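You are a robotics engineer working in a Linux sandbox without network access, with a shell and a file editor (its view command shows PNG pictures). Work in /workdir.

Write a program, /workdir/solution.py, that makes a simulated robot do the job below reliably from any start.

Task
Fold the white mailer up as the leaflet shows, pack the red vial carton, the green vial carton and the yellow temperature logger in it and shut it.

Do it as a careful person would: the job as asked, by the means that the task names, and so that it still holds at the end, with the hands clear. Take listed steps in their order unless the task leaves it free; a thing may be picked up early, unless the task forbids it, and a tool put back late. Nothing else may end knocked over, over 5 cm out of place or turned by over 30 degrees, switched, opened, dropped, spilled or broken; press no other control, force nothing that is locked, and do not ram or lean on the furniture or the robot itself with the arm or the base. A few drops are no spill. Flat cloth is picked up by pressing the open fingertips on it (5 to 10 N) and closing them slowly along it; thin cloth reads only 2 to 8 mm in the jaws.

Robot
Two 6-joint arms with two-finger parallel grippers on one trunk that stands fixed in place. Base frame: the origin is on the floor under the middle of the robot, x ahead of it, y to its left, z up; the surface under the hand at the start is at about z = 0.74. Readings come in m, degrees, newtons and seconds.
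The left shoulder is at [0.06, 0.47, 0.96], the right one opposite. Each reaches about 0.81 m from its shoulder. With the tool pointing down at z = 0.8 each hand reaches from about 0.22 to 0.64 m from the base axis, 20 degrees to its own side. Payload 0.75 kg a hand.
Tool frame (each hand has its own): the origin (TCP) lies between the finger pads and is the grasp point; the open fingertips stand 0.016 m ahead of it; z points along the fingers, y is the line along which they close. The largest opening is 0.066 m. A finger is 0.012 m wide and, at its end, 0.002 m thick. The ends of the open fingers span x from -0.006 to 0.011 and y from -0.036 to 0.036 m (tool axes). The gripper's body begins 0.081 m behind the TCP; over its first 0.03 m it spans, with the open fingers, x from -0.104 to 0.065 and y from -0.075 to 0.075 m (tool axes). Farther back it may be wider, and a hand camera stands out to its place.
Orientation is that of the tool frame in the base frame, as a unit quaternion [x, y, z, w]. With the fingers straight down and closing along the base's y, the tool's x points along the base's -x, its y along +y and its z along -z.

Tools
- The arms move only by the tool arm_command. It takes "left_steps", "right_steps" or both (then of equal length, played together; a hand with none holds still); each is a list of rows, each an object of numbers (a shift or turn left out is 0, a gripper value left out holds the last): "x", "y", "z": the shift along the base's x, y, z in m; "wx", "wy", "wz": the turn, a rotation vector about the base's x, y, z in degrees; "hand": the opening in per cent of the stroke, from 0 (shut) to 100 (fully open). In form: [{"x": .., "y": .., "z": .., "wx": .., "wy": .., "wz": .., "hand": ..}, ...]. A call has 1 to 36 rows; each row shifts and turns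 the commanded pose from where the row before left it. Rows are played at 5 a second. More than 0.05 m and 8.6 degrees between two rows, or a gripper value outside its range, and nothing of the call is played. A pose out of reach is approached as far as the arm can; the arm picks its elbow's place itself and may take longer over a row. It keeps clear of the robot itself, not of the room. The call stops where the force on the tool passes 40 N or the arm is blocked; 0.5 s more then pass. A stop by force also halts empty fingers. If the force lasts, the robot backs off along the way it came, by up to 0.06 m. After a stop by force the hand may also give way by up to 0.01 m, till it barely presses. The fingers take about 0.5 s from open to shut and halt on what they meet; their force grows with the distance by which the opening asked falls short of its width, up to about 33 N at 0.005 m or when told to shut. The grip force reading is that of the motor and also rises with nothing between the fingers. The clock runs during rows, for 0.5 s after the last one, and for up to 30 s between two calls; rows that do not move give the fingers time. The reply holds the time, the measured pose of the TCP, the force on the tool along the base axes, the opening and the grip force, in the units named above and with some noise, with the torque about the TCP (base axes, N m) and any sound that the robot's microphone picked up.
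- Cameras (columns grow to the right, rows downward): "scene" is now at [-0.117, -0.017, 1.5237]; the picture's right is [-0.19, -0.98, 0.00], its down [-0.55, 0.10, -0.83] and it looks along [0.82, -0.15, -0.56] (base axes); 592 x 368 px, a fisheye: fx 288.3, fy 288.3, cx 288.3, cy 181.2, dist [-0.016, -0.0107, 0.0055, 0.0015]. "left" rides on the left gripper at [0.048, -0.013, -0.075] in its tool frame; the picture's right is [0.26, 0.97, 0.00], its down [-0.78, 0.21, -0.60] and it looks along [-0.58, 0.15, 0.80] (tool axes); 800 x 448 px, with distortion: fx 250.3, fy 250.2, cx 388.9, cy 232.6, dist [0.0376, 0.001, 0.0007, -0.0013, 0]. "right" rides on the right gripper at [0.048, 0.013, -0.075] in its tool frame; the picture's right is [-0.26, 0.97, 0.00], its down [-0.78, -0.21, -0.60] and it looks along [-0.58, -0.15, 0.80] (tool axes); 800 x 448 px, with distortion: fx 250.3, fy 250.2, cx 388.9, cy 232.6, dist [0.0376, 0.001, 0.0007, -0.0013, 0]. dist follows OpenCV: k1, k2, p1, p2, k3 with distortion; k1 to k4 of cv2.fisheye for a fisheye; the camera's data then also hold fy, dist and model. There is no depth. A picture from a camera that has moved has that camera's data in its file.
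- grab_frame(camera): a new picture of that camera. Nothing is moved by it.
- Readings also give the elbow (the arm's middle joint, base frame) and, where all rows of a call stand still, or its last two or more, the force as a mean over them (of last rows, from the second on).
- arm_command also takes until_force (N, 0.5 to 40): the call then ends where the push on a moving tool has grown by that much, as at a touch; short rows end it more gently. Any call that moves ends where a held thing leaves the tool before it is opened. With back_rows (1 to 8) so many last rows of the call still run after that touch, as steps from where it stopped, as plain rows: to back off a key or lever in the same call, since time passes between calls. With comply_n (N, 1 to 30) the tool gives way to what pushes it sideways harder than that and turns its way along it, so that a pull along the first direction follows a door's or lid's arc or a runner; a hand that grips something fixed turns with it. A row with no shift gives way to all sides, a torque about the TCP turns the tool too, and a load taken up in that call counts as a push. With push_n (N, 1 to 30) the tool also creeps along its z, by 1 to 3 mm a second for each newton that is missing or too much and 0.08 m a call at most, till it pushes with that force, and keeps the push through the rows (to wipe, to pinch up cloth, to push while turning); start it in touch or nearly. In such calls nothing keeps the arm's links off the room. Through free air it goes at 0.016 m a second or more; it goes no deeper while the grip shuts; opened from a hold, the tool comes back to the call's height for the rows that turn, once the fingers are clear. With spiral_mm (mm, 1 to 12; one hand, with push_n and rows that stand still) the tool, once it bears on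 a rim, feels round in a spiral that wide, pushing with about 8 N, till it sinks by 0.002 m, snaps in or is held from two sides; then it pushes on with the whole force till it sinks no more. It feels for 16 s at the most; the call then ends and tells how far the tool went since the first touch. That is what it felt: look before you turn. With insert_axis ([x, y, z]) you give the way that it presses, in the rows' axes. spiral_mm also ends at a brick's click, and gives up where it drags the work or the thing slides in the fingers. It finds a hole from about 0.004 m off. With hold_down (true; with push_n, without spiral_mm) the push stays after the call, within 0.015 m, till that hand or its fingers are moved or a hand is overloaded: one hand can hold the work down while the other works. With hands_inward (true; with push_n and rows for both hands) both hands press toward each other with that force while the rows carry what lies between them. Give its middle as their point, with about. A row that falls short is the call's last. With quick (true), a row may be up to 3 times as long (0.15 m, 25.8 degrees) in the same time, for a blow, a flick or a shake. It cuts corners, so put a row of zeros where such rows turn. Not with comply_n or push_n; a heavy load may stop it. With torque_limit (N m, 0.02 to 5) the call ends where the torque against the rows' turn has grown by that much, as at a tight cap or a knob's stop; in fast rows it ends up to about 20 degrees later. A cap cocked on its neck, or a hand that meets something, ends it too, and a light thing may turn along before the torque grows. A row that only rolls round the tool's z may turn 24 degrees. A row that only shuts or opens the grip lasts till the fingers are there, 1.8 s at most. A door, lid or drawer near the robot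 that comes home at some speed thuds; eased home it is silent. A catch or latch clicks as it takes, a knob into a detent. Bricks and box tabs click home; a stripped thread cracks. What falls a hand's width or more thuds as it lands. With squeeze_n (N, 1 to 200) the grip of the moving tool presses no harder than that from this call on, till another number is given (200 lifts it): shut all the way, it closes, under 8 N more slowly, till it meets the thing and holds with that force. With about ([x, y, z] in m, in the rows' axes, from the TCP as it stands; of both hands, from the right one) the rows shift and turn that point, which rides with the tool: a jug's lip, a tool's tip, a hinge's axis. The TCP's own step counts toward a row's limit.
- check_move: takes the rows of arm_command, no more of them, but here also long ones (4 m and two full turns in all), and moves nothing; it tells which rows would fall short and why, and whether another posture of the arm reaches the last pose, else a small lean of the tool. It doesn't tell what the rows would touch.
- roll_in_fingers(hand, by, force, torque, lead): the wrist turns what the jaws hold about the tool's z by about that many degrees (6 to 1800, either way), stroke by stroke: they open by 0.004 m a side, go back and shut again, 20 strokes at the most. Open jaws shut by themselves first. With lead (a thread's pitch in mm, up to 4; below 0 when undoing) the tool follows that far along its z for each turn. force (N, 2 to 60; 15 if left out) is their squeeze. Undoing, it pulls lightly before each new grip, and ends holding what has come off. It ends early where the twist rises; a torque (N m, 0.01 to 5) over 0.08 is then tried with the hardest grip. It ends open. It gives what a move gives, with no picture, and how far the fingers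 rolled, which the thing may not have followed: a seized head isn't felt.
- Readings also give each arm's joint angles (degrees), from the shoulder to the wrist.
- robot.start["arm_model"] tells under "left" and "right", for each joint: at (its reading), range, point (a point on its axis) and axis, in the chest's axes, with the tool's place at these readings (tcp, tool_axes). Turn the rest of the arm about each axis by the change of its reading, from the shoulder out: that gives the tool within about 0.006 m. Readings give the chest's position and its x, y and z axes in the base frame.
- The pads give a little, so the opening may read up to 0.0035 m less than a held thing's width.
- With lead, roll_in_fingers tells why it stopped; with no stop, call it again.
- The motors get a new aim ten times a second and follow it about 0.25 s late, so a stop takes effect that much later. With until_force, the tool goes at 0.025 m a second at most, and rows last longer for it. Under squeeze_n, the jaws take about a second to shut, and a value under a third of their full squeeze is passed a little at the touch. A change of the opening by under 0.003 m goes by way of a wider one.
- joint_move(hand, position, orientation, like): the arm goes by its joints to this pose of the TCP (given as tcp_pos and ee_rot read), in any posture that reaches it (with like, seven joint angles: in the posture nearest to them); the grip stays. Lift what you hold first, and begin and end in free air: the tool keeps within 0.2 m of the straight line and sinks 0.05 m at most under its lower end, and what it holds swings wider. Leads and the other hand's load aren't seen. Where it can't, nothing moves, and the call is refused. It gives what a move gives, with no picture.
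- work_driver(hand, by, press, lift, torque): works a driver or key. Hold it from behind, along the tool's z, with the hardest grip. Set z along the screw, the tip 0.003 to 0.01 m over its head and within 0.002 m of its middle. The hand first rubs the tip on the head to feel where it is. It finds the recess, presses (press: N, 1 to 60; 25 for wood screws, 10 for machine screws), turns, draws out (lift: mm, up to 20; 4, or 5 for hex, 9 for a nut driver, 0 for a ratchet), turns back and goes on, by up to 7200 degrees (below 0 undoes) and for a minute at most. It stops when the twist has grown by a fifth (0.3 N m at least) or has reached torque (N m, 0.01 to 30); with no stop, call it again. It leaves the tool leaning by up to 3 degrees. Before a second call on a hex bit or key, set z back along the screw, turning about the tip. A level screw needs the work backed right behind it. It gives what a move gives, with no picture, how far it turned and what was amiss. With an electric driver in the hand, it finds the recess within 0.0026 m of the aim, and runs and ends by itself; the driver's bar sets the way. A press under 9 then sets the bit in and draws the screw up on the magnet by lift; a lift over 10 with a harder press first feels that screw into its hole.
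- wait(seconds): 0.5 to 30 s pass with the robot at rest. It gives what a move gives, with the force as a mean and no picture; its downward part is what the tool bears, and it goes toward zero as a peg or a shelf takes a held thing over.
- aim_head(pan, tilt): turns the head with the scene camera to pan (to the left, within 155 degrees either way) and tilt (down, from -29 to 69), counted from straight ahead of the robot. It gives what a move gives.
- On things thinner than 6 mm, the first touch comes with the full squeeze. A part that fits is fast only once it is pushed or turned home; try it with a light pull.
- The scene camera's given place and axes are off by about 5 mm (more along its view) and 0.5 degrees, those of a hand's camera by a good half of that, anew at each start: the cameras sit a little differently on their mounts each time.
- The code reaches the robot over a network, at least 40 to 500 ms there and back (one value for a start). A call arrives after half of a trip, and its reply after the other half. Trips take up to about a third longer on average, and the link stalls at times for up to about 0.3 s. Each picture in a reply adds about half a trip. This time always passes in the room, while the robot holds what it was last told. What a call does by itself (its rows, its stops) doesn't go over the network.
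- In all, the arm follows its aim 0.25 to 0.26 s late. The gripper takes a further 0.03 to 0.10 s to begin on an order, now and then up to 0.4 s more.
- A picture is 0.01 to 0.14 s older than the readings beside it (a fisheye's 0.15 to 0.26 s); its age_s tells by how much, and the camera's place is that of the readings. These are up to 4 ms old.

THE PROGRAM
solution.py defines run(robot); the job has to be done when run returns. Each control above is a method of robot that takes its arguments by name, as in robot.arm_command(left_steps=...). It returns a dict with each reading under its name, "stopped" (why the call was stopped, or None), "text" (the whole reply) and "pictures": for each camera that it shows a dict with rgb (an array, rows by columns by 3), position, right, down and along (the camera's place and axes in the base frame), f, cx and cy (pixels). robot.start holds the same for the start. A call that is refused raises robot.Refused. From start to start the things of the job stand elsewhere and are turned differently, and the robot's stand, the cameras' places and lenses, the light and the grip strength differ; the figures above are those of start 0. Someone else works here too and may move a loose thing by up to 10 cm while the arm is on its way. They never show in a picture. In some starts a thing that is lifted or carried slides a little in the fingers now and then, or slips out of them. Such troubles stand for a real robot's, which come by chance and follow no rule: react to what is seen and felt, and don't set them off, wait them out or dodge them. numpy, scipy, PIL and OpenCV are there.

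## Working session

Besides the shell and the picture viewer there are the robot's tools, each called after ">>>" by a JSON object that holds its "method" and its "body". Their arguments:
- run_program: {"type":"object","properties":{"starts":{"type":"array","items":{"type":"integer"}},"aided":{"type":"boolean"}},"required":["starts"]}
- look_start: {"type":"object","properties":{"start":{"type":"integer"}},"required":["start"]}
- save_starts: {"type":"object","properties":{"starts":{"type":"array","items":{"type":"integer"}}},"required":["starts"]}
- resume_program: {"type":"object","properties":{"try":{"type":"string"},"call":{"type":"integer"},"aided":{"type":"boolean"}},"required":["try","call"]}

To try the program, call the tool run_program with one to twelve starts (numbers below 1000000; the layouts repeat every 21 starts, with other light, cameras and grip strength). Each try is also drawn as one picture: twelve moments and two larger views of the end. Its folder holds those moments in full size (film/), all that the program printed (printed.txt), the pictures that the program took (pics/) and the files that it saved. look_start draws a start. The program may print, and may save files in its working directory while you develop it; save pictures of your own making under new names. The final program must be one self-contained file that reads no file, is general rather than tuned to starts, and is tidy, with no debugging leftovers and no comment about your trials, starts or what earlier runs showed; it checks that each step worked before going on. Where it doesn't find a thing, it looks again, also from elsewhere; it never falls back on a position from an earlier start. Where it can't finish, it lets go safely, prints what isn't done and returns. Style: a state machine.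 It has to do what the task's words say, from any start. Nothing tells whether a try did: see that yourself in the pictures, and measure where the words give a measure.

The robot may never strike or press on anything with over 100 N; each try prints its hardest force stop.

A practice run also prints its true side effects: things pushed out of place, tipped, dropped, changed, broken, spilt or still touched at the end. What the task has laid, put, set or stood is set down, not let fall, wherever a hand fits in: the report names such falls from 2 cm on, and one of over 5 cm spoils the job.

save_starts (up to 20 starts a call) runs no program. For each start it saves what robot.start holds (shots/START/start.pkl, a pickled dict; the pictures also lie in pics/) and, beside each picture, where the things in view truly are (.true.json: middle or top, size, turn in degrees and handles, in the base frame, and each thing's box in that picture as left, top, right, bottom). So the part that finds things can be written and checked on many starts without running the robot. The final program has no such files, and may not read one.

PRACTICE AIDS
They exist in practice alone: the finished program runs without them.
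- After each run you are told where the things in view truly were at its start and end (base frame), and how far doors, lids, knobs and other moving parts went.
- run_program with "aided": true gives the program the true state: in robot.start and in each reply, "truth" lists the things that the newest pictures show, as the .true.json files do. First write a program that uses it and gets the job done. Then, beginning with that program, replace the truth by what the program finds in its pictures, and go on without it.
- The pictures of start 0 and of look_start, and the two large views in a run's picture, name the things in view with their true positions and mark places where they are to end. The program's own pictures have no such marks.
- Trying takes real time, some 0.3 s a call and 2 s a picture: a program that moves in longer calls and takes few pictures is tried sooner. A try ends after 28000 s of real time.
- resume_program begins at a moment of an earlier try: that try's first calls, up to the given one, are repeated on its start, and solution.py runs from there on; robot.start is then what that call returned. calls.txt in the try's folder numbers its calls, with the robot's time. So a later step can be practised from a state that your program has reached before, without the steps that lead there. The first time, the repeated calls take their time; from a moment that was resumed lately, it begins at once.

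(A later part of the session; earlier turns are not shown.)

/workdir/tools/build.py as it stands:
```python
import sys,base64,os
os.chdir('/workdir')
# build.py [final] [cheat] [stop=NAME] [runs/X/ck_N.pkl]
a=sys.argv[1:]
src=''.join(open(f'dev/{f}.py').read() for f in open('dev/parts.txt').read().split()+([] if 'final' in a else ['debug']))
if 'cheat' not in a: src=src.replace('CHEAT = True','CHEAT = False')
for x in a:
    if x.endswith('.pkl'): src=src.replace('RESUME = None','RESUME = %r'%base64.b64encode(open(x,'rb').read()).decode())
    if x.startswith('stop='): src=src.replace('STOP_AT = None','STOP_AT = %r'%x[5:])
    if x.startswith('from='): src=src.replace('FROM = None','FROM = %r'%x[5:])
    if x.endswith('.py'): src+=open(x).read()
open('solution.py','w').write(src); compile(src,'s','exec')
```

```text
truly, parts that move: white mailer left inner wall turns from 90 (shut) to 0 (open) degrees: 0 at the start, -0.1 to 110.5 on the way, 85.6 at the end; white mailer left wall top turns from 90 (shut) to 0 (open) degrees: 0 at the start, -0.1 to 98.2 on the way, 93.7 at the end; white mailer left front ear turns from 90 (shut) to 0 (open) degrees: -0 at the start, -78.1 to 172 on the way, 89.5 at the end; white mailer left outer wall turns from 90 (shut) to 0 (open) degrees: -0 at the start, -0.1 to 90.4 on the way, 89.6 at the end; white mailer left back ear turns from 90 (shut) to 0 (open) degrees: 0 at the start, -75.7 to 172 on the way, 89.5 at the end; white mailer right outer wall turns from 90 (shut) to 0 (open) degrees: -0 at the start, -3 to 90.7 on the way, 89.6 at the end; white mailer right front ear turns from 90 (shut) to 0 (open) degrees: -0 at the start, -78.1 to 172 on the way, 89.5 at the end; white mailer right wall top turns from 90 (shut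) to 0 (open) degrees: 0 at the start, -0.1 to 99.3 on the way, 84.5 at the end
back wall: the yellow temperature logger is not held properly

start 108: the program ran to its end; ended at 1434 s after 962 calls; force stops 0; side effects: none; picture: runs/107_start108/film.png
truly, at the start (base frame, m): white mailer middle [0.262, 0.038, 0.741], turned -75.0 degrees; red vial carton middle [0.341, 0.275, 0.756], turned -66.0 degrees; white mailer inside top [0.266, 0.039, 0.743], turned -75.0 degrees; green vial carton middle [0.426, 0.287, 0.756], turned -53.0 degrees; yellow temperature logger middle [0.354, -0.345, 0.749], turned -96.0 degrees; white mailer right wall top middle [0.302, -0.117, 0.741], turned to 0.0 degrees (shut 90.0, open 0.0); white mailer right inner wall middle [0.31, -0.15, 0.741], turned to 0.0 degrees (shut 90.0, open 0.0); white mailer right outer wall middle [0.293, -0.083, 0.741], turned to -0.0 degrees (shut 90.0, open 0.0); white mailer right back ear middle [0.372, -0.051, 0.741], turned to 0.0 degrees (shut 90.0, open 0.0); white mailer right front ear middle [0.209, -0.093, 0.741], turned to -0.0 degrees (shut 90.0, open 0.0); white mailer right lid wing middle [0.452, -0.021, 0.741], turned to 0.0 degrees (shut 90.0, open 0.0); white mailer back wall middle [0.345, 0.059, 0.741], turned to -0.0 degrees (shut 90.0, open 0.0); white mailer left back ear middle [0.315, 0.169, 0.741], turned to 0.0 degrees (shut 90.0, open 0.0); white mailer lid middle [0.426, 0.08, 0.741], turned to -0.0 degrees (shut 90.0, open 0.0); white mailer left outer wall middle [0.231, 0.159, 0.741], turned to -0.0 degrees (shut 90.0, open 0.0); white mailer left lid wing middle [0.4, 0.182, 0.741], turned to 0.0 degrees (shut 90.0, open 0.0)
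truly, at the end (base frame, m): white mailer left wall top middle [0.375, 0.064, 0.804], turned to 93.3 degrees (shut 90.0, open 0.0); white mailer right wall top middle [0.369, -0.116, 0.804], turned to 92.6 degrees (shut 90.0, open 0.0); white mailer left outer wall middle [0.375, 0.068, 0.773], turned to 89.6 degrees (shut 90.0, open 0.0); white mailer left inner wall middle [0.375, 0.06, 0.773], turned to 86.0 degrees (shut 90.0, open 0.0); white mailer left lid wing middle [0.38, 0.054, 0.779], turned to 95.3 degrees (shut 90.0, open 0.0); white mailer right outer wall middle [0.369, -0.119, 0.773], turned to 89.6 degrees (shut 90.0, open 0.0); white mailer right inner wall middle [0.369, -0.112, 0.773], turned to 86.8 degrees (shut 90.0, open 0.0); white mailer right lid wing middle [0.375, -0.106, 0.779], turned to 95.4 degrees (shut 90.0, open 0.0); white mailer lid middle [0.377, -0.026, 0.802], turned to 95.6 degrees (shut 90.0, open 0.0); white mailer front wall middle [0.319, -0.024, 0.773], turned to 91.0 degrees (shut 90.0, open 0.0); white mailer back wall middle [0.428, -0.028, 0.773], turned to 86.9 degrees (shut 90.0, open 0.0)
truly, parts that move: white mailer right wall top turns from 90 (shut) to 0 (open) degrees: 0 at the start, -0.1 to 98.2 on the way, 92.6 at the end; white mailer right inner wall turns from 90 (shut) to 0 (open) degrees: 0 at the start, 0 to 110.1 on the way, 86.8 at the end; white mailer right outer wall turns from 90 (shut) to 0 (open) degrees: -0 at the start, -2.1 to 90.4 on the way, 89.6 at the end; white mailer right back ear turns from 90 (shut) to 0 (open) degrees: 0 at the start, -75.7 to 172 on the way, 89.5 at the end; white mailer right front ear turns from 90 (shut) to 0 (open) degrees: -0 at the start, -78 to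 172 on the way, 89.5 at the end; white mailer right lid wing turns from 90 (shut) to 0 (open) degrees: 0 at the start, -4 to 172 on the way, 95.4 at the end; white mailer back wall turns from 90 (shut) to 0 (open) degrees: -0 at the start, -0 to 162.1 on the way, 86.9 at the end; white mailer left back ear turns from 90 (shut) to 0 (open) degrees: 0 at the start, -75.7 to 172 on the way, 89.5 at the end
shut: the left arm did not arrive

start 109: the program ran to its end; ended at 1214 s after 896 calls; force stops 3, the hardest at 40 N; side effects: none; picture: runs/107_start109/film.png
truly, at the start (base frame, m): white mailer middle [0.333, -0.034, 0.741], turned -121.0 degrees; red vial carton middle [0.332, 0.261, 0.756], turned -115.0 degrees; white mailer inside top [0.336, -0.036, 0.743], turned -121.0 degrees; green vial carton middle [0.44, 0.279, 0.756], turned -54.0 degrees; yellow temperature logger middle [0.31, -0.356, 0.749], turned -87.0 degrees; white mailer left inner wall middle [0.432, 0.133, 0.741], turned to 0.0 degrees (shut 90.0, open 0.0); white mailer left front ear middle [0.319, 0.107, 0.741], turned to -0.0 degrees (shut 90.0, open 0.0); white mailer left wall top middle [0.415, 0.103, 0.741], turned to 0.0 degrees (shut 90.0, open 0.0); white mailer left outer wall middle [0.397, 0.073, 0.741], turned to -0.0 degrees (shut 90.0, open 0.0); white mailer back wall middle [0.407, -0.078, 0.741], turned to -0.0 degrees (shut 90.0, open 0.0); white mailer right back ear middle [0.347, -0.175, 0.741], turned to 0.0 degrees (shut 90.0, open 0.0); white mailer right outer wall middle [0.269, -0.141, 0.741], turned to -0.0 degrees (shut 90.0, open 0.0); white mailer right wall top middle [0.251, -0.171, 0.741], turned to 0.0 degrees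 (shut 90.0, open 0.0); white mailer front wall middle [0.26, 0.01, 0.741], turned to 0.0 degrees (shut 90.0, open 0.0); white mailer lid middle [0.479, -0.121, 0.741], turned to -0.0 degrees (shut 90.0, open 0.0); white mailer right lid wing middle [0.425, -0.211, 0.741], turned to 0.0 degrees (shut 90.0, open 0.0)
truly, at the end (base frame, m): white mailer left wall top middle [0.373, 0.073, 0.804], turned to 93.4 degrees (shut 90.0, open 0.0); white mailer right wall top middle [0.359, -0.107, 0.805], turned to 82.7 degrees (shut 90.0, open 0.0); white mailer left outer wall middle [0.373, 0.076, 0.773], turned to 89.6 degrees (shut 90.0, open 0.0); white mailer left lid wing middle [0.373, 0.065, 0.779], turned to 90.1 degrees (shut 90.0, open 0.0); white mailer left inner wall middle [0.372, 0.069, 0.773], turned to 85.9 degrees (shut 90.0, open 0.0); white mailer right outer wall middle [0.358, -0.11, 0.773], turned to 89.6 degrees (shut 90.0, open 0.0); white mailer right inner wall middle [0.359, -0.103, 0.774], turned to 96.6 degrees (shut 90.0, open 0.0); white mailer lid middle [0.366, -0.017, 0.802], turned to 91.7 degrees (shut 90.0, open 0.0); white mailer front wall middle [0.311, -0.013, 0.773], turned to 89.5 degrees (shut 90.0, open 0.0); white mailer back wall middle [0.419, -0.021, 0.773], turned to 90.8 degrees (shut 90.0, open 0.0)
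truly, parts that move: white mailer left inner wall turns from 90 (shut) to 0 (open) degrees: 0 at the start, -0.1 to 108.2 on the way, 85.9 at the end; white mailer left front ear turns from 90 (shut) to 0 (open) degrees: -0 at the start, -74.3 to 172 on the way, 89.5 at the end; white mailer left wall top turns from 90 (shut) to 0 (open) degrees: 0 at the start, -0.1 to 98.1 on the way, 93.4 at the end; white mailer left outer wall turns from 90 (shut) to 0 (open) degrees: -0 at the start, -0.1 to 90.4 on the way, 89.6 at the end; white mailer back wall turns from 90 (shut) to 0 (open) degrees: -0 at the start, -0 to 162.3 on the way, 90.8 at the end; white mailer right back ear turns from 90 (shut) to 0 (open) degrees: 0 at the start, -76.3 to 172 on the way, 89.5 at the end; white mailer right outer wall turns from 90 (shut) to 0 (open) degrees: -0 at the start, -4.4 to 90.3 on the way, 89.6 at the end; white mailer right wall top turns from 90 (shut) to 0 (open) degrees: 0 at the start, -0.5 to 98.7 on the way, 82.7 at the end
back wall: stopped in row 4 (right hand): the force on the tool passed its limit at 40 N
back wall: stopped in row 4 (right hand): the force on the tool passed its limit at 40 N
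back wall: the fingers do not get round the red vial carton
left side: stopped in row 6 (right hand): the force on the tool passed its limit at 40 N

start 110: the program ran to its end; ended at 1319 s after 874 calls; force stops 2, the hardest at 40 N; side effects: none; picture: runs/107_start110/film.png
truly, at the start (base frame, m): white mailer middle [0.332, -0.025, 0.741], turned -112.0 degrees; red vial carton middle [0.313, 0.259, 0.756], turned -118.0 degrees; white mailer inside top [0.336, -0.027, 0.743], turned -112.0 degrees; green vial carton middle [0.524, 0.234, 0.756], turned -89.0 degrees; yellow temperature logger middle [0.484, -0.469, 0.749], turned -127.0 degrees; white mailer left front ear middle [0.296, 0.111, 0.741], turned to -0.0 degrees (shut 90.0, open 0.0); white mailer left outer wall middle [0.379, 0.091, 0.741], turned to -0.0 degrees (shut 90.0, open 0.0); white mailer left wall top middle [0.391, 0.123, 0.741], turned to 0.0 degrees (shut 90.0, open 0.0); white mailer left inner wall middle [0.404, 0.155, 0.741], turned to 0.0 degrees (shut 90.0, open 0.0); white mailer right outer wall middle [0.286, -0.142, 0.741], turned to -0.0 degrees (shut 90.0, open 0.0); white mailer right back ear middle [0.369, -0.162, 0.741], turned to 0.0 degrees (shut 90.0, open 0.0); white mailer right wall top middle [0.273, -0.174, 0.741], turned to 0.0 degrees (shut 90.0, open 0.0); white mailer front wall middle [0.253, 0.006, 0.741], turned to 0.0 degrees (shut 90.0, open 0.0); white mailer left back ear middle [0.453, 0.049, 0.741], turned to 0.0 degrees (shut 90.0, open 0.0); white mailer right inner wall middle [0.261, -0.206, 0.741], turned to 0.0 degrees (shut 90.0, open 0.0); white mailer back wall middle [0.412, -0.057, 0.741], turned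 to -0.0 degrees (shut 90.0, open 0.0)
truly, at the end (base frame, m): white mailer left wall top middle [0.363, 0.074, 0.804], turned to 93.6 degrees (shut 90.0, open 0.0); white mailer left outer wall middle [0.363, 0.077, 0.773], turned to 89.6 degrees (shut 90.0, open 0.0); white mailer right wall top middle [0.36, -0.107, 0.805], turned to 83.9 degrees (shut 90.0, open 0.0); white mailer left inner wall middle [0.363, 0.07, 0.773], turned to 85.7 degrees (shut 90.0, open 0.0); white mailer left lid wing middle [0.364, 0.065, 0.779], turned to 92.2 degrees (shut 90.0, open 0.0); white mailer right outer wall middle [0.36, -0.11, 0.773], turned to 89.6 degrees (shut 90.0, open 0.0); white mailer right inner wall middle [0.36, -0.103, 0.774], turned to 95.4 degrees (shut 90.0, open 0.0); white mailer right lid wing middle [0.362, -0.098, 0.779], turned to 92.5 degrees (shut 90.0, open 0.0); white mailer lid middle [0.362, -0.017, 0.802], turned to 91.6 degrees (shut 90.0, open 0.0); white mailer front wall middle [0.306, -0.016, 0.773], turned to 87.8 degrees (shut 90.0, open 0.0); white mailer back wall middle [0.415, -0.017, 0.773], turned to 90.9 degrees (shut 90.0, open 0.0); leaflet middle [0.75, -0.194, 0.873], turned -89.0 degrees; spare grid tray middle [0.598, 0.63, 0.914], turned -90.0 degrees
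truly, parts that move: white mailer left front ear turns from 90 (shut) to 0 (open) degrees: -0 at the start, -76.4 to 172 on the way, 89.6 at the end; white mailer left outer wall turns from 90 (shut) to 0 (open) degrees: -0 at the start, -0.1 to 90.4 on the way, 89.6 at the end; white mailer left wall top turns from 90 (shut) to 0 (open) degrees: 0 at the start, -0.1 to 98.1 on the way, 93.6 at the end; white mailer left inner wall turns from 90 (shut) to 0 (open) degrees: 0 at the start, -0.1 to 109.5 on the way, 85.7 at the end; white mailer right outer wall turns from 90 (shut) to 0 (open) degrees: -0 at the start, -3.3 to 90.4 on the way, 89.6 at the end; white mailer right back ear turns from 90 (shut) to 0 (open) degrees: 0 at the start, -77.8 to 172 on the way, 89.5 at the end; white mailer right wall top turns from 90 (shut) to 0 (open) degrees: 0 at the start, -0.2 to 98.3 on the way, 83.9 at the end; white mailer front wall turns from 90 (shut) to 0 (open) degrees: 0 at the start, 0 to 162.7 on the way, 87.8 at the end
front wall: stopped in row 5 (left hand): the force on the tool passed its limit at 40 N
front wall: stopped in row 5 (left hand): the force on the tool passed its limit at 40 N
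left ears: the left back ear panel stands at 59 degrees

start 111: the program ran to its end; ended at 1151 s after 934 calls; force stops 1, the hardest at 40 N; side effects: none; picture: runs/107_start111/film.png
truly, at the start (base frame, m): white mailer middle [0.28, -0.041, 0.741], turned -117.0 degrees; red vial carton middle [0.276, 0.232, 0.756], turned -112.0 degrees; white mailer inside top [0.284, -0.043, 0.743], turned -117.0 degrees; green vial carton middle [0.493, 0.25, 0.756], turned -73.0 degrees; yellow temperature logger middle [0.226, -0.434, 0.749], turned -82.0 degrees; white mailer right lid wing middle [0.384, -0.211, 0.741], turned to 0.0 degrees (shut 90.0, open 0.0); white mailer right back ear middle [0.304, -0.18, 0.741], turned to 0.0 degrees (shut 90.0, open 0.0); white mailer left front ear middle [0.256, 0.098, 0.741], turned to -0.0 degrees (shut 90.0, open 0.0); white mailer lid middle [0.431, -0.117, 0.741], turned to -0.0 degrees (shut 90.0, open 0.0); white mailer left outer wall middle [0.336, 0.071, 0.741], turned to -0.0 degrees (shut 90.0, open 0.0); white mailer back wall middle [0.357, -0.08, 0.741], turned to -0.0 degrees (shut 90.0, open 0.0); white mailer left wall top middle [0.352, 0.102, 0.741], turned to 0.0 degrees (shut 90.0, open 0.0); white mailer front wall middle [0.204, -0.003, 0.741], turned to 0.0 degrees (shut 90.0, open 0.0); white mailer tuck flap middle [0.503, -0.153, 0.741], turned to -0.0 degrees (shut 90.0, open 0.0); white mailer left inner wall middle [0.367, 0.132, 0.741], turned to 0.0 degrees (shut 90.0, open 0.0); white mailer right outer wall middle [0.224, -0.153, 0.741], turned to -0.0 degrees (shut 90.0, open 0.0)
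truly, at the end (base frame, m): white mailer middle [0.357, -0.004, 0.741], turned -90.0 degrees; red vial carton middle [0.355, -0.062, 0.759], turned 5.0 degrees; white mailer inside top [0.361, -0.004, 0.743], turned -90.0 degrees; green vial carton middle [0.352, 0.045, 0.759], turned -4.0 degrees; yellow temperature logger middle [0.197, -0.491, 0.749], turned -81.0 degrees; white mailer left lid wing middle [0.433, 0.077, 0.858], turned to 89.7 degrees (shut 90.0, open 0.0); white mailer left wall top middle [0.358, 0.086, 0.805], turned to 82.0 degrees (shut 90.0, open 0.0); white mailer left outer wall middle [0.358, 0.089, 0.773], turned to 89.6 degrees (shut 90.0, open 0.0); white mailer left inner wall middle [0.358, 0.082, 0.774], turned to 97.2 degrees (shut 90.0, open 0.0); white mailer left back ear middle [0.388, 0.086, 0.772], turned to 89.5 degrees (shut 90.0, open 0.0); white mailer tuck flap middle [0.481, -0.005, 0.904], turned to 57.4 degrees (shut 90.0, open 0.0); white mailer lid middle [0.449, -0.005, 0.841], turned to -46.5 degrees (shut 90.0, open 0.0); white mailer front wall middle [0.304, -0.004, 0.773], turned to 91.0 degrees (shut 90.0, open 0.0); white mailer back wall middle [0.411, -0.005, 0.773], turned to 90.2 degrees (shut 90.0, open 0.0); white mailer right lid wing middle [0.432, -0.087, 0.858], turned to 89.7 degrees (shut 90.0, open 0.0); white mailer right wall top middle [0.357, -0.094, 0.805], turned to 82.7 degrees (shut 90.0, open 0.0)
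truly, parts that move: white mailer right lid wing turns from 90 (shut) to 0 (open) degrees: 0 at the start, -6.6 to 172 on the way, 89.7 at the end; white mailer right back ear turns from 90 (shut) to 0 (open) degrees: 0 at the start, -76.8 to 172 on the way, 89.5 at the end; white mailer left front ear turns from 90 (shut) to 0 (open) degrees: -0 at the start, -76.4 to 172 on the way, 89.5 at the end; white mailer lid turns from 90 (shut) to 0 (open) degrees: -0 at the start, -91.9 to 1.7 on the way, -46.5 at the end; white mailer left outer wall turns from 90 (shut) to 0 (open) degrees: -0 at the start, -0.1 to 90.4 on the way, 89.6 at the end; white mailer back wall turns from 90 (shut) to 0 (open) degrees: -0 at the start, -0 to 162.6 on the way, 90.2 at the end; white mailer left wall top turns from 90 (shut) to 0 (open) degrees: 0 at the start, -0.3 to 98.3 on the way, 82 at the end; white mailer front wall turns from 90 (shut) to 0 (open) degrees: 0 at the start, 0 to 162.7 on the way, 91 at the end
back wall: stopped in row 4 (left hand): the force on the tool passed its limit at 40 N
logger: the right hand cannot reach the yellow temperature logger
logger: the right hand cannot reach the yellow temperature logger
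logger: the right hand cannot reach the yellow temperature logger
logger: the right hand cannot reach the yellow temperature logger
logger: the right hand cannot reach the yellow temperature logger
not done: logger, shut

start 112: the program ran to its end; ended at 1284 s after 876 calls; force stops 1, the hardest at 40 N; side effects: none; picture: runs/107_start112/film.png
truly, at the start (base frame, m): white mailer middle [0.334, -0.002, 0.741], turned -116.0 degrees; red vial carton middle [0.332, 0.228, 0.756], turned -109.0 degrees; white mailer inside top [0.338, -0.004, 0.743], turned -116.0 degrees; green vial carton middle [0.523, 0.23, 0.756], turned -52.0 degrees; yellow temperature logger middle [0.251, -0.326, 0.749], turned -82.0 degrees; white mailer left inner wall middle [0.42, 0.172, 0.741], turned to 0.0 degrees (shut 90.0, open 0.0); white mailer left wall top middle [0.405, 0.142, 0.741], turned to 0.0 degrees (shut 90.0, open 0.0); white mailer left front ear middle [0.309, 0.137, 0.741], turned to -0.0 degrees (shut 90.0, open 0.0); white mailer left outer wall middle [0.389, 0.11, 0.741], turned to -0.0 degrees (shut 90.0, open 0.0); white mailer right outer wall middle [0.279, -0.114, 0.741], turned to -0.0 degrees (shut 90.0, open 0.0); white mailer right wall top middle [0.264, -0.146, 0.741], turned to 0.0 degrees (shut 90.0, open 0.0); white mailer left back ear middle [0.46, 0.063, 0.741], turned to 0.0 degrees (shut 90.0, open 0.0); white mailer right front ear middle [0.209, -0.067, 0.741], turned to -0.0 degrees (shut 90.0, open 0.0); white mailer right inner wall middle [0.249, -0.176, 0.741], turned to 0.0 degrees (shut 90.0, open 0.0); white mailer right back ear middle [0.36, -0.141, 0.741], turned to 0.0 degrees (shut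 90.0, open 0.0); white mailer front wall middle [0.258, 0.035, 0.741], turned to 0.0 degrees (shut 90.0, open 0.0)
truly, at the end (base frame, m): white mailer left wall top middle [0.362, 0.075, 0.804], turned to 93.1 degrees (shut 90.0, open 0.0); white mailer left outer wall middle [0.362, 0.079, 0.773], turned to 89.6 degrees (shut 90.0, open 0.0); white mailer right wall top middle [0.358, -0.105, 0.805], turned to 80.7 degrees (shut 90.0, open 0.0); white mailer left lid wing middle [0.366, 0.067, 0.779], turned to 90.6 degrees (shut 90.0, open 0.0); white mailer left inner wall middle [0.362, 0.072, 0.773], turned to 86.2 degrees (shut 90.0, open 0.0); white mailer right outer wall middle [0.358, -0.108, 0.773], turned to 89.6 degrees (shut 90.0, open 0.0); white mailer right inner wall middle [0.358, -0.101, 0.775], turned to 98.6 degrees (shut 90.0, open 0.0); white mailer lid middle [0.363, -0.015, 0.802], turned to 93.7 degrees (shut 90.0, open 0.0); white mailer front wall middle [0.307, -0.013, 0.773], turned to 91.1 degrees (shut 90.0, open 0.0); white mailer back wall middle [0.415, -0.016, 0.773], turned to 88.9 degrees (shut 90.0, open 0.0); leaflet middle [0.748, -0.15, 0.873], turned -96.0 degrees
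truly, parts that move: white mailer left inner wall turns from 90 (shut) to 0 (open) degrees: 0 at the start, -0.1 to 108.9 on the way, 86.2 at the end; white mailer left wall top turns from 90 (shut) to 0 (open) degrees: 0 at the start, -0.1 to 98.5 on the way, 93.1 at the end; white mailer left front ear turns from 90 (shut) to 0 (open) degrees: -0 at the start, -77.9 to 172 on the way, 89.5 at the end; white mailer left outer wall turns from 90 (shut) to 0 (open) degrees: -0 at the start, -0.1 to 90.4 on the way, 89.6 at the end; white mailer right outer wall turns from 90 (shut) to 0 (open) degrees: -0 at the start, -3.5 to 90.4 on the way, 89.6 at the end; white mailer right wall top turns from 90 (shut) to 0 (open) degrees: 0 at the start, -0.1 to 98.6 on the way, 80.7 at the end; white mailer left back ear turns from 90 (shut) to 0 (open) degrees: 0 at the start, -75.9 to 172 on the way, 89.5 at the end; white mailer right front ear turns from 90 (shut) to 0 (open) degrees: -0 at the start, -77.9 to 172 on the way, 89.5 at the end
front wall: stopped in row 4 (left hand): the force on the tool passed its limit at 40 N

start 113: the program ran to its end; ended at 1382 s after 863 calls; force stops 0; side effects: none; picture: runs/107_start113/film.png
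truly, at the start (base frame, m): white mailer middle [0.324, 0.034, 0.741], turned -76.0 degrees; red vial carton middle [0.407, 0.284, 0.756], turned -74.0 degrees; white mailer inside top [0.328, 0.035, 0.743], turned -76.0 degrees; green vial carton middle [0.471, 0.29, 0.756], turned -72.0 degrees; yellow temperature logger middle [0.463, -0.311, 0.749], turned -69.0 degrees; white mailer right outer wall middle [0.354, -0.087, 0.741], turned to -0.0 degrees (shut 90.0, open 0.0); white mailer right wall top middle [0.363, -0.121, 0.741], turned to 0.0 degrees (shut 90.0, open 0.0); white mailer right inner wall middle [0.371, -0.154, 0.741], turned to 0.0 degrees (shut 90.0, open 0.0); white mailer right front ear middle [0.27, -0.097, 0.741], turned to -0.0 degrees (shut 90.0, open 0.0); white mailer right back ear middle [0.433, -0.056, 0.741], turned to 0.0 degrees (shut 90.0, open 0.0); white mailer left back ear middle [0.378, 0.165, 0.741], turned to 0.0 degrees (shut 90.0, open 0.0); white mailer left lid wing middle [0.463, 0.177, 0.741], turned to 0.0 degrees (shut 90.0, open 0.0); white mailer left inner wall middle [0.277, 0.222, 0.741], turned to 0.0 degrees (shut 90.0, open 0.0); white mailer left wall top middle [0.285, 0.189, 0.741], turned to 0.0 degrees (shut 90.0, open 0.0); white mailer front wall middle [0.241, 0.013, 0.741], turned to 0.0 degrees (shut 90.0, open 0.0); white mailer left outer wall middle [0.293, 0.155, 0.741], turned to -0.0 degrees (shut 90.0, open 0.0)
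truly, at the end (base frame, m): white mailer left wall top middle [0.363, 0.077, 0.804], turned to 92.9 degrees (shut 90.0, open 0.0); white mailer left outer wall middle [0.363, 0.081, 0.773], turned to 89.6 degrees (shut 90.0, open 0.0); white mailer right wall top middle [0.361, -0.103, 0.805], turned to 89.5 degrees (shut 90.0, open 0.0); white mailer left lid wing middle [0.366, 0.069, 0.779], turned to 91.0 degrees (shut 90.0, open 0.0); white mailer left inner wall middle [0.363, 0.073, 0.773], turned to 86.4 degrees (shut 90.0, open 0.0); white mailer right outer wall middle [0.361, -0.107, 0.773], turned to 89.6 degrees (shut 90.0, open 0.0); white mailer right inner wall middle [0.361, -0.099, 0.774], turned to 89.8 degrees (shut 90.0, open 0.0); white mailer right lid wing middle [0.364, -0.095, 0.779], turned to 90.9 degrees (shut 90.0, open 0.0); white mailer lid middle [0.364, -0.013, 0.802], turned to 92.8 degrees (shut 90.0, open 0.0); white mailer front wall middle [0.308, -0.012, 0.773], turned to 90.7 degrees (shut 90.0, open 0.0); white mailer back wall middle [0.416, -0.014, 0.773], turned to 89.7 degrees (shut 90.0, open 0.0)
truly, parts that move: white mailer right outer wall turns from 90 (shut) to 0 (open) degrees: -0 at the start, -3 to 90.3 on the way, 89.6 at the end; white mailer right wall top turns from 90 (shut) to 0 (open) degrees: 0 at the start, -0.2 to 98.1 on the way, 89.5 at the end; white mailer right inner wall turns from 90 (shut) to 0 (open) degrees: 0 at the start, 0 to 109.4 on the way, 89.8 at the end; white mailer right front ear turns from 90 (shut) to 0 (open) degrees: -0 at the start, -78.4 to 172 on the way, 89.5 at the end; white mailer right back ear turns from 90 (shut) to 0 (open) degrees: 0 at the start, -75 to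 172 on the way, 89.5 at the end; white mailer left back ear turns from 90 (shut) to 0 (open) degrees: 0 at the start, -75 to 172 on the way, 89.5 at the end; white mailer left lid wing turns from 90 (shut) to 0 (open) degrees: 0 at the start, -10.4 to 172 on the way, 91 at the end; white mailer left inner wall turns from 90 (shut) to 0 (open) degrees: 0 at the start, -0.1 to 109.4 on the way, 86.4 at the end
back wall: the yellow temperature logger is not held properly
logger: stopped in row 16 (right hand): the held thing left the tool

start 114: the program ran to its end; ended at 787 s after 594 calls; force stops 3, the hardest at 40 N; side effects: mailer is still touched; mailer left inner is still touched; picture: runs/107_start114/film.png
truly, at the start (base frame, m): white mailer middle [0.328, -0.036, 0.741], turned -112.0 degrees; red vial carton middle [0.37, 0.25, 0.756], turned -116.0 degrees; white mailer inside top [0.332, -0.037, 0.743], turned -112.0 degrees; green vial carton middle [0.484, 0.282, 0.756], turned -93.0 degrees; yellow temperature logger middle [0.452, -0.354, 0.749], turned -72.0 degrees; white mailer left front ear middle [0.294, 0.101, 0.741], turned to -0.0 degrees (shut 90.0, open 0.0); white mailer left wall top middle [0.389, 0.112, 0.741], turned to 0.0 degrees (shut 90.0, open 0.0); white mailer left outer wall middle [0.376, 0.08, 0.741], turned to -0.0 degrees (shut 90.0, open 0.0); white mailer left inner wall middle [0.402, 0.144, 0.741], turned to 0.0 degrees (shut 90.0, open 0.0); white mailer left back ear middle [0.449, 0.037, 0.741], turned to 0.0 degrees (shut 90.0, open 0.0); white mailer front wall middle [0.25, -0.003, 0.741], turned to 0.0 degrees (shut 90.0, open 0.0); white mailer right outer wall middle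 [0.281, -0.151, 0.741], turned to -0.0 degrees (shut 90.0, open 0.0); white mailer right back ear middle [0.363, -0.173, 0.741], turned to 0.0 degrees (shut 90.0, open 0.0); white mailer back wall middle [0.408, -0.069, 0.741], turned to -0.0 degrees (shut 90.0, open 0.0); white mailer right wall top middle [0.267, -0.184, 0.741], turned to 0.0 degrees (shut 90.0, open 0.0); white mailer right inner wall middle [0.254, -0.215, 0.741], turned to 0.0 degrees (shut 90.0, open 0.0)
truly, at the end (base frame, m): white mailer middle [0.361, 0.208, 0.901], turned -80.0 degrees; red vial carton middle [0.275, 0.321, 0.756], turned -90.0 degrees; white mailer inside top [0.362, 0.21, 0.897], turned -80.0 degrees; yellow temperature logger middle [0.509, -0.403, 0.749], turned -91.0 degrees; white mailer left front ear middle [0.376, 0.266, 0.98], turned to 89.2 degrees (shut 90.0, open 0.0); white mailer left inner wall middle [0.408, 0.292, 0.962], turned to 74.8 degrees (shut 90.0, open 0.0); white mailer left outer wall middle [0.37, 0.299, 0.967], turned to 56.3 degrees (shut 90.0, open 0.0); white mailer left back ear middle [0.379, 0.305, 0.93], turned to 83.8 degrees (shut 90.0, open 0.0); white mailer left wall top middle [0.397, 0.316, 0.98], turned to 42.3 degrees (shut 90.0, open 0.0); white mailer front wall middle [0.391, 0.18, 0.947], turned to 91.0 degrees (shut 90.0, open 0.0); white mailer back wall middle [0.392, 0.245, 0.857], turned to 84.1 degrees (shut 90.0, open 0.0); white mailer left lid wing middle [0.446, 0.36, 0.893], turned to -1.6 degrees (shut 90.0, open 0.0); white mailer lid middle [0.462, 0.275, 0.832], turned to -36.9 degrees (shut 90.0, open 0.0); white mailer right lid wing middle [0.478, 0.191, 0.772], turned to 1.4 degrees (shut 90.0,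 open 0.0)
truly, parts that move: white mailer left front ear turns from 90 (shut) to 0 (open) degrees: -0 at the start, -77.5 to 172 on the way, 89.2 at the end; white mailer left wall top turns from 90 (shut) to 0 (open) degrees: 0 at the start, -0.1 to 98.7 on the way, 42.3 at the end; white mailer left outer wall turns from 90 (shut) to 0 (open) degrees: -0 at the start, -0.1 to 90.4 on the way, 56.3 at the end; white mailer left inner wall turns from 90 (shut) to 0 (open) degrees: 0 at the start, 0 to 131.9 on the way, 74.8 at the end; white mailer left back ear turns from 90 (shut) to 0 (open) degrees: 0 at the start, -74.8 to 172 on the way, 83.8 at the end; white mailer front wall turns from 90 (shut) to 0 (open) degrees: 0 at the start, 0 to 163 on the way, 91 at the end; white mailer right outer wall turns from 90 (shut) to 0 (open) degrees: -0 at the start, -2.6 to 90.3 on the way, 89.6 at the end; white mailer right back ear turns from 90 (shut) to 0 (open) degrees: 0 at the start, -74.8 to 172 on the way, 89.4 at the end
left side: stopped in row 4 (right hand): the force on the tool passed its limit at 40 N
left side: stopped in row 9 (left hand): the force on the tool passed its limit at 40 N
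recover: the left arm did not arrive
recover: the mailer is not where and how it should be
recover: the mailer is not where and how it should be
not done: left side, set sides, right wing, left wing, red carton, green carton, logger, shut

start 115: the program ran to its end; ended at 1230 s after 931 calls; force stops 3, the hardest at 40 N; side effects: none; picture: runs/107_start115/film.png
truly, at the start (base frame, m): white mailer middle [0.295, -0.059, 0.741], turned -104.0 degrees; red vial carton middle [0.304, 0.249, 0.756], turned -121.0 degrees; white mailer inside top [0.299, -0.06, 0.743], turned -104.0 degrees; green vial carton middle [0.417, 0.26, 0.756], turned -78.0 degrees; yellow temperature logger middle [0.429, -0.432, 0.749], turned -84.0 degrees; white mailer right lid wing middle [0.433, -0.203, 0.741], turned to 0.0 degrees (shut 90.0, open 0.0); white mailer right back ear middle [0.348, -0.19, 0.741], turned to 0.0 degrees (shut 90.0, open 0.0); white mailer lid middle [0.459, -0.101, 0.741], turned to -0.0 degrees (shut 90.0, open 0.0); white mailer tuck flap middle [0.537, -0.121, 0.741], turned to -0.0 degrees (shut 90.0, open 0.0); white mailer back wall middle [0.378, -0.08, 0.741], turned to -0.0 degrees (shut 90.0, open 0.0); white mailer right wall top middle [0.255, -0.214, 0.741], turned to 0.0 degrees (shut 90.0, open 0.0); white mailer right outer wall middle [0.264, -0.18, 0.741], turned to -0.0 degrees (shut 90.0, open 0.0); white mailer right inner wall middle [0.247, -0.247, 0.741], turned to 0.0 degrees (shut 90.0, open 0.0); white mailer left front ear middle [0.241, 0.072, 0.741], turned to -0.0 degrees (shut 90.0, open 0.0); white mailer left outer wall middle [0.326, 0.062, 0.741], turned to -0.0 degrees (shut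 90.0, open 0.0); white mailer left wall top middle [0.334, 0.096, 0.741], turned to 0.0 degrees (shut 90.0, open 0.0)
truly, at the end (base frame, m): white mailer left wall top middle [0.364, 0.077, 0.804], turned to 93.5 degrees (shut 90.0, open 0.0); white mailer left outer wall middle [0.364, 0.081, 0.773], turned to 89.6 degrees (shut 90.0, open 0.0); white mailer right wall top middle [0.356, -0.103, 0.804], turned to 91.1 degrees (shut 90.0, open 0.0); white mailer left lid wing middle [0.367, 0.069, 0.779], turned to 89.7 degrees (shut 90.0, open 0.0); white mailer left inner wall middle [0.364, 0.074, 0.773], turned to 85.9 degrees (shut 90.0, open 0.0); white mailer right outer wall middle [0.355, -0.106, 0.773], turned to 89.6 degrees (shut 90.0, open 0.0); white mailer right lid wing middle [0.36, -0.095, 0.779], turned to 89.6 degrees (shut 90.0, open 0.0); white mailer right inner wall middle [0.356, -0.099, 0.773], turned to 88.2 degrees (shut 90.0, open 0.0); white mailer lid middle [0.363, -0.013, 0.802], turned to 93.7 degrees (shut 90.0, open 0.0); white mailer front wall middle [0.306, -0.01, 0.773], turned to 91.1 degrees (shut 90.0, open 0.0); white mailer back wall middle [0.414, -0.015, 0.773], turned to 88.8 degrees (shut 90.0, open 0.0); leaflet middle [0.709, -0.12, 0.873], turned -88.0 degrees
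truly, parts that move: white mailer right lid wing turns from 90 (shut) to 0 (open) degrees: 0 at the start, -7.7 to 172 on the way, 89.6 at the end; white mailer right back ear turns from 90 (shut) to 0 (open) degrees: 0 at the start, -75.4 to 172 on the way, 89.5 at the end; white mailer lid turns from 90 (shut) to 0 (open) degrees: -0 at the start, -90.5 to 93.7 on the way, 93.7 at the end; white mailer tuck flap turns from 90 (shut) to 0 (open) degrees: -0 at the start, -1.3 to 117.7 on the way, 86.2 at the end; white mailer back wall turns from 90 (shut) to 0 (open) degrees: -0 at the start, -0.1 to 162.1 on the way, 88.8 at the end; white mailer right wall top turns from 90 (shut) to 0 (open) degrees: 0 at the start, -0.1 to 98.2 on the way, 91.1 at the end; white mailer right outer wall turns from 90 (shut) to 0 (open) degrees: -0 at the start, -2.9 to 91 on the way, 89.6 at the end; white mailer right inner wall turns from 90 (shut) to 0 (open) degrees: 0 at the start, 0 to 109.3 on the way, 88.2 at the end
right side: stopped in row 3 (right hand): the force on the tool passed its limit at 40 N
right side: stopped in row 3 (right hand): the force on the tool passed its limit at 40 N
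right side: stopped in row 7 (right hand): the force on the tool passed its limit at 40 N
red carton: the red vial carton is not held properly

start 116: the program ran to its end; ended at 219 s after 156 calls; force stops 0; side effects: none; picture: runs/107_start116/film.png
truly, at the start (base frame, m): white mailer middle [0.29, -0.01, 0.741], turned -104.0 degrees; red vial carton middle [0.209, 0.269, 0.756], turned -80.0 degrees; white mailer inside top [0.294, -0.011, 0.743], turned -104.0 degrees; green vial carton middle [0.331, 0.273, 0.756], turned -120.0 degrees; yellow temperature logger middle [0.456, -0.373, 0.749], turned -79.0 degrees; white mailer left inner wall middle [0.336, 0.179, 0.741], turned to 0.0 degrees (shut 90.0, open 0.0); white mailer left wall top middle [0.328, 0.145, 0.741], turned to 0.0 degrees (shut 90.0, open 0.0); white mailer left outer wall middle [0.319, 0.111, 0.741], turned to -0.0 degrees (shut 90.0, open 0.0); white mailer left back ear middle [0.398, 0.081, 0.741], turned to 0.0 degrees (shut 90.0, open 0.0); white mailer left front ear middle [0.235, 0.12, 0.741], turned to -0.0 degrees (shut 90.0, open 0.0); white mailer right outer wall middle [0.26, -0.131, 0.741], turned to -0.0 degrees (shut 90.0, open 0.0); white mailer left lid wing middle [0.479, 0.052, 0.741], turned to 0.0 degrees (shut 90.0, open 0.0); white mailer right wall top middle [0.252, -0.165, 0.741], turned to 0.0 degrees (shut 90.0, open 0.0); white mailer right back ear middle [0.344, -0.14, 0.741], turned to 0.0 degrees (shut 90.0, open 0.0); white mailer right front ear middle [0.181, -0.101, 0.741], turned to -0.0 degrees (shut 90.0, open 0.0); white mailer right inner wall middle [0.244, -0.199, 0.741], turned to 0.0 degrees (shut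 90.0, open 0.0)
truly, at the end (base frame, m): white mailer middle [0.324, -0.034, 0.742], turned -101.0 degrees; red vial carton middle [0.217, 0.271, 0.756], turned -78.0 degrees; white mailer inside top [0.328, -0.035, 0.743], turned -101.0 degrees; green vial carton middle [0.331, 0.273, 0.756], turned -120.0 degrees; yellow temperature logger middle [0.456, -0.373, 0.749], turned -79.0 degrees; white mailer right inner wall middle [0.286, -0.224, 0.742], turned to -0.0 degrees (shut 90.0, open 0.0); white mailer left inner wall middle [0.362, 0.156, 0.742], turned to -0.0 degrees (shut 90.0, open 0.0); white mailer left front ear middle [0.264, 0.094, 0.742], turned to 0.0 degrees (shut 90.0, open 0.0); white mailer left wall top middle [0.356, 0.123, 0.742], turned to 0.0 degrees (shut 90.0, open 0.0); white mailer right wall top middle [0.293, -0.191, 0.742], turned to -0.0 degrees (shut 90.0, open 0.0); white mailer left outer wall middle [0.349, 0.088, 0.742], turned to 0.0 degrees (shut 90.0, open 0.0); white mailer right outer wall middle [0.299, -0.157, 0.742], turned to 0.1 degrees (shut 90.0, open 0.0); white mailer right back ear middle [0.384, -0.162, 0.742], turned to 0.0 degrees (shut 90.0, open 0.0); white mailer right lid wing middle [0.47, -0.171, 0.742], turned to 0.0 degrees (shut 90.0, open 0.0); white mailer right front ear middle [0.219, -0.129, 0.742], turned to 0.0 degrees (shut 90.0, open 0.0); white mailer left back ear middle [0.429, 0.061, 0.742], turned to 0.0 degrees (shut 90.0, open 0.0)
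truly, parts that move: white mailer left inner wall turns from 90 (shut) to 0 (open) degrees: 0 at the start, 0 to 0 on the way, -0 at the end; white mailer left wall top turns from 90 (shut) to 0 (open) degrees: 0 at the start, 0 to 0 on the way, 0 at the end; white mailer left outer wall turns from 90 (shut) to 0 (open) degrees: -0 at the start, -0 to -0 on the way, 0 at the end; white mailer left back ear turns from 90 (shut) to 0 (open) degrees: 0 at the start, 0 to 0 on the way, 0 at the end; white mailer left front ear turns from 90 (shut) to 0 (open) degrees: -0 at the start, -0 to -0 on the way, 0 at the end; white mailer right outer wall turns from 90 (shut) to 0 (open) degrees: -0 at the start, -0 to 0.1 on the way, 0.1 at the end; white mailer left lid wing turns from 90 (shut) to 0 (open) degrees: 0 at the start, 0 to 0 on the way, 0 at the end; white mailer right wall top turns from 90 (shut) to 0 (open) degrees: 0 at the start, 0 to 0 on the way, -0 at the end
back wall: the red vial carton is not held properly
back wall: the red vial carton is not held properly
back wall: the red vial carton is not held properly
back wall: the red vial carton is not held properly
back wall: the red vial carton is not held properly
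not done: back wall, lid back, front wall, left ears, right ears, right side, left side, set sides, right wing, left wing, red carton, green carton, logger, shut
```

```bash
cd /workdir
python3 tools/build.py "stop=set sides"
```

```text
(no output)
```

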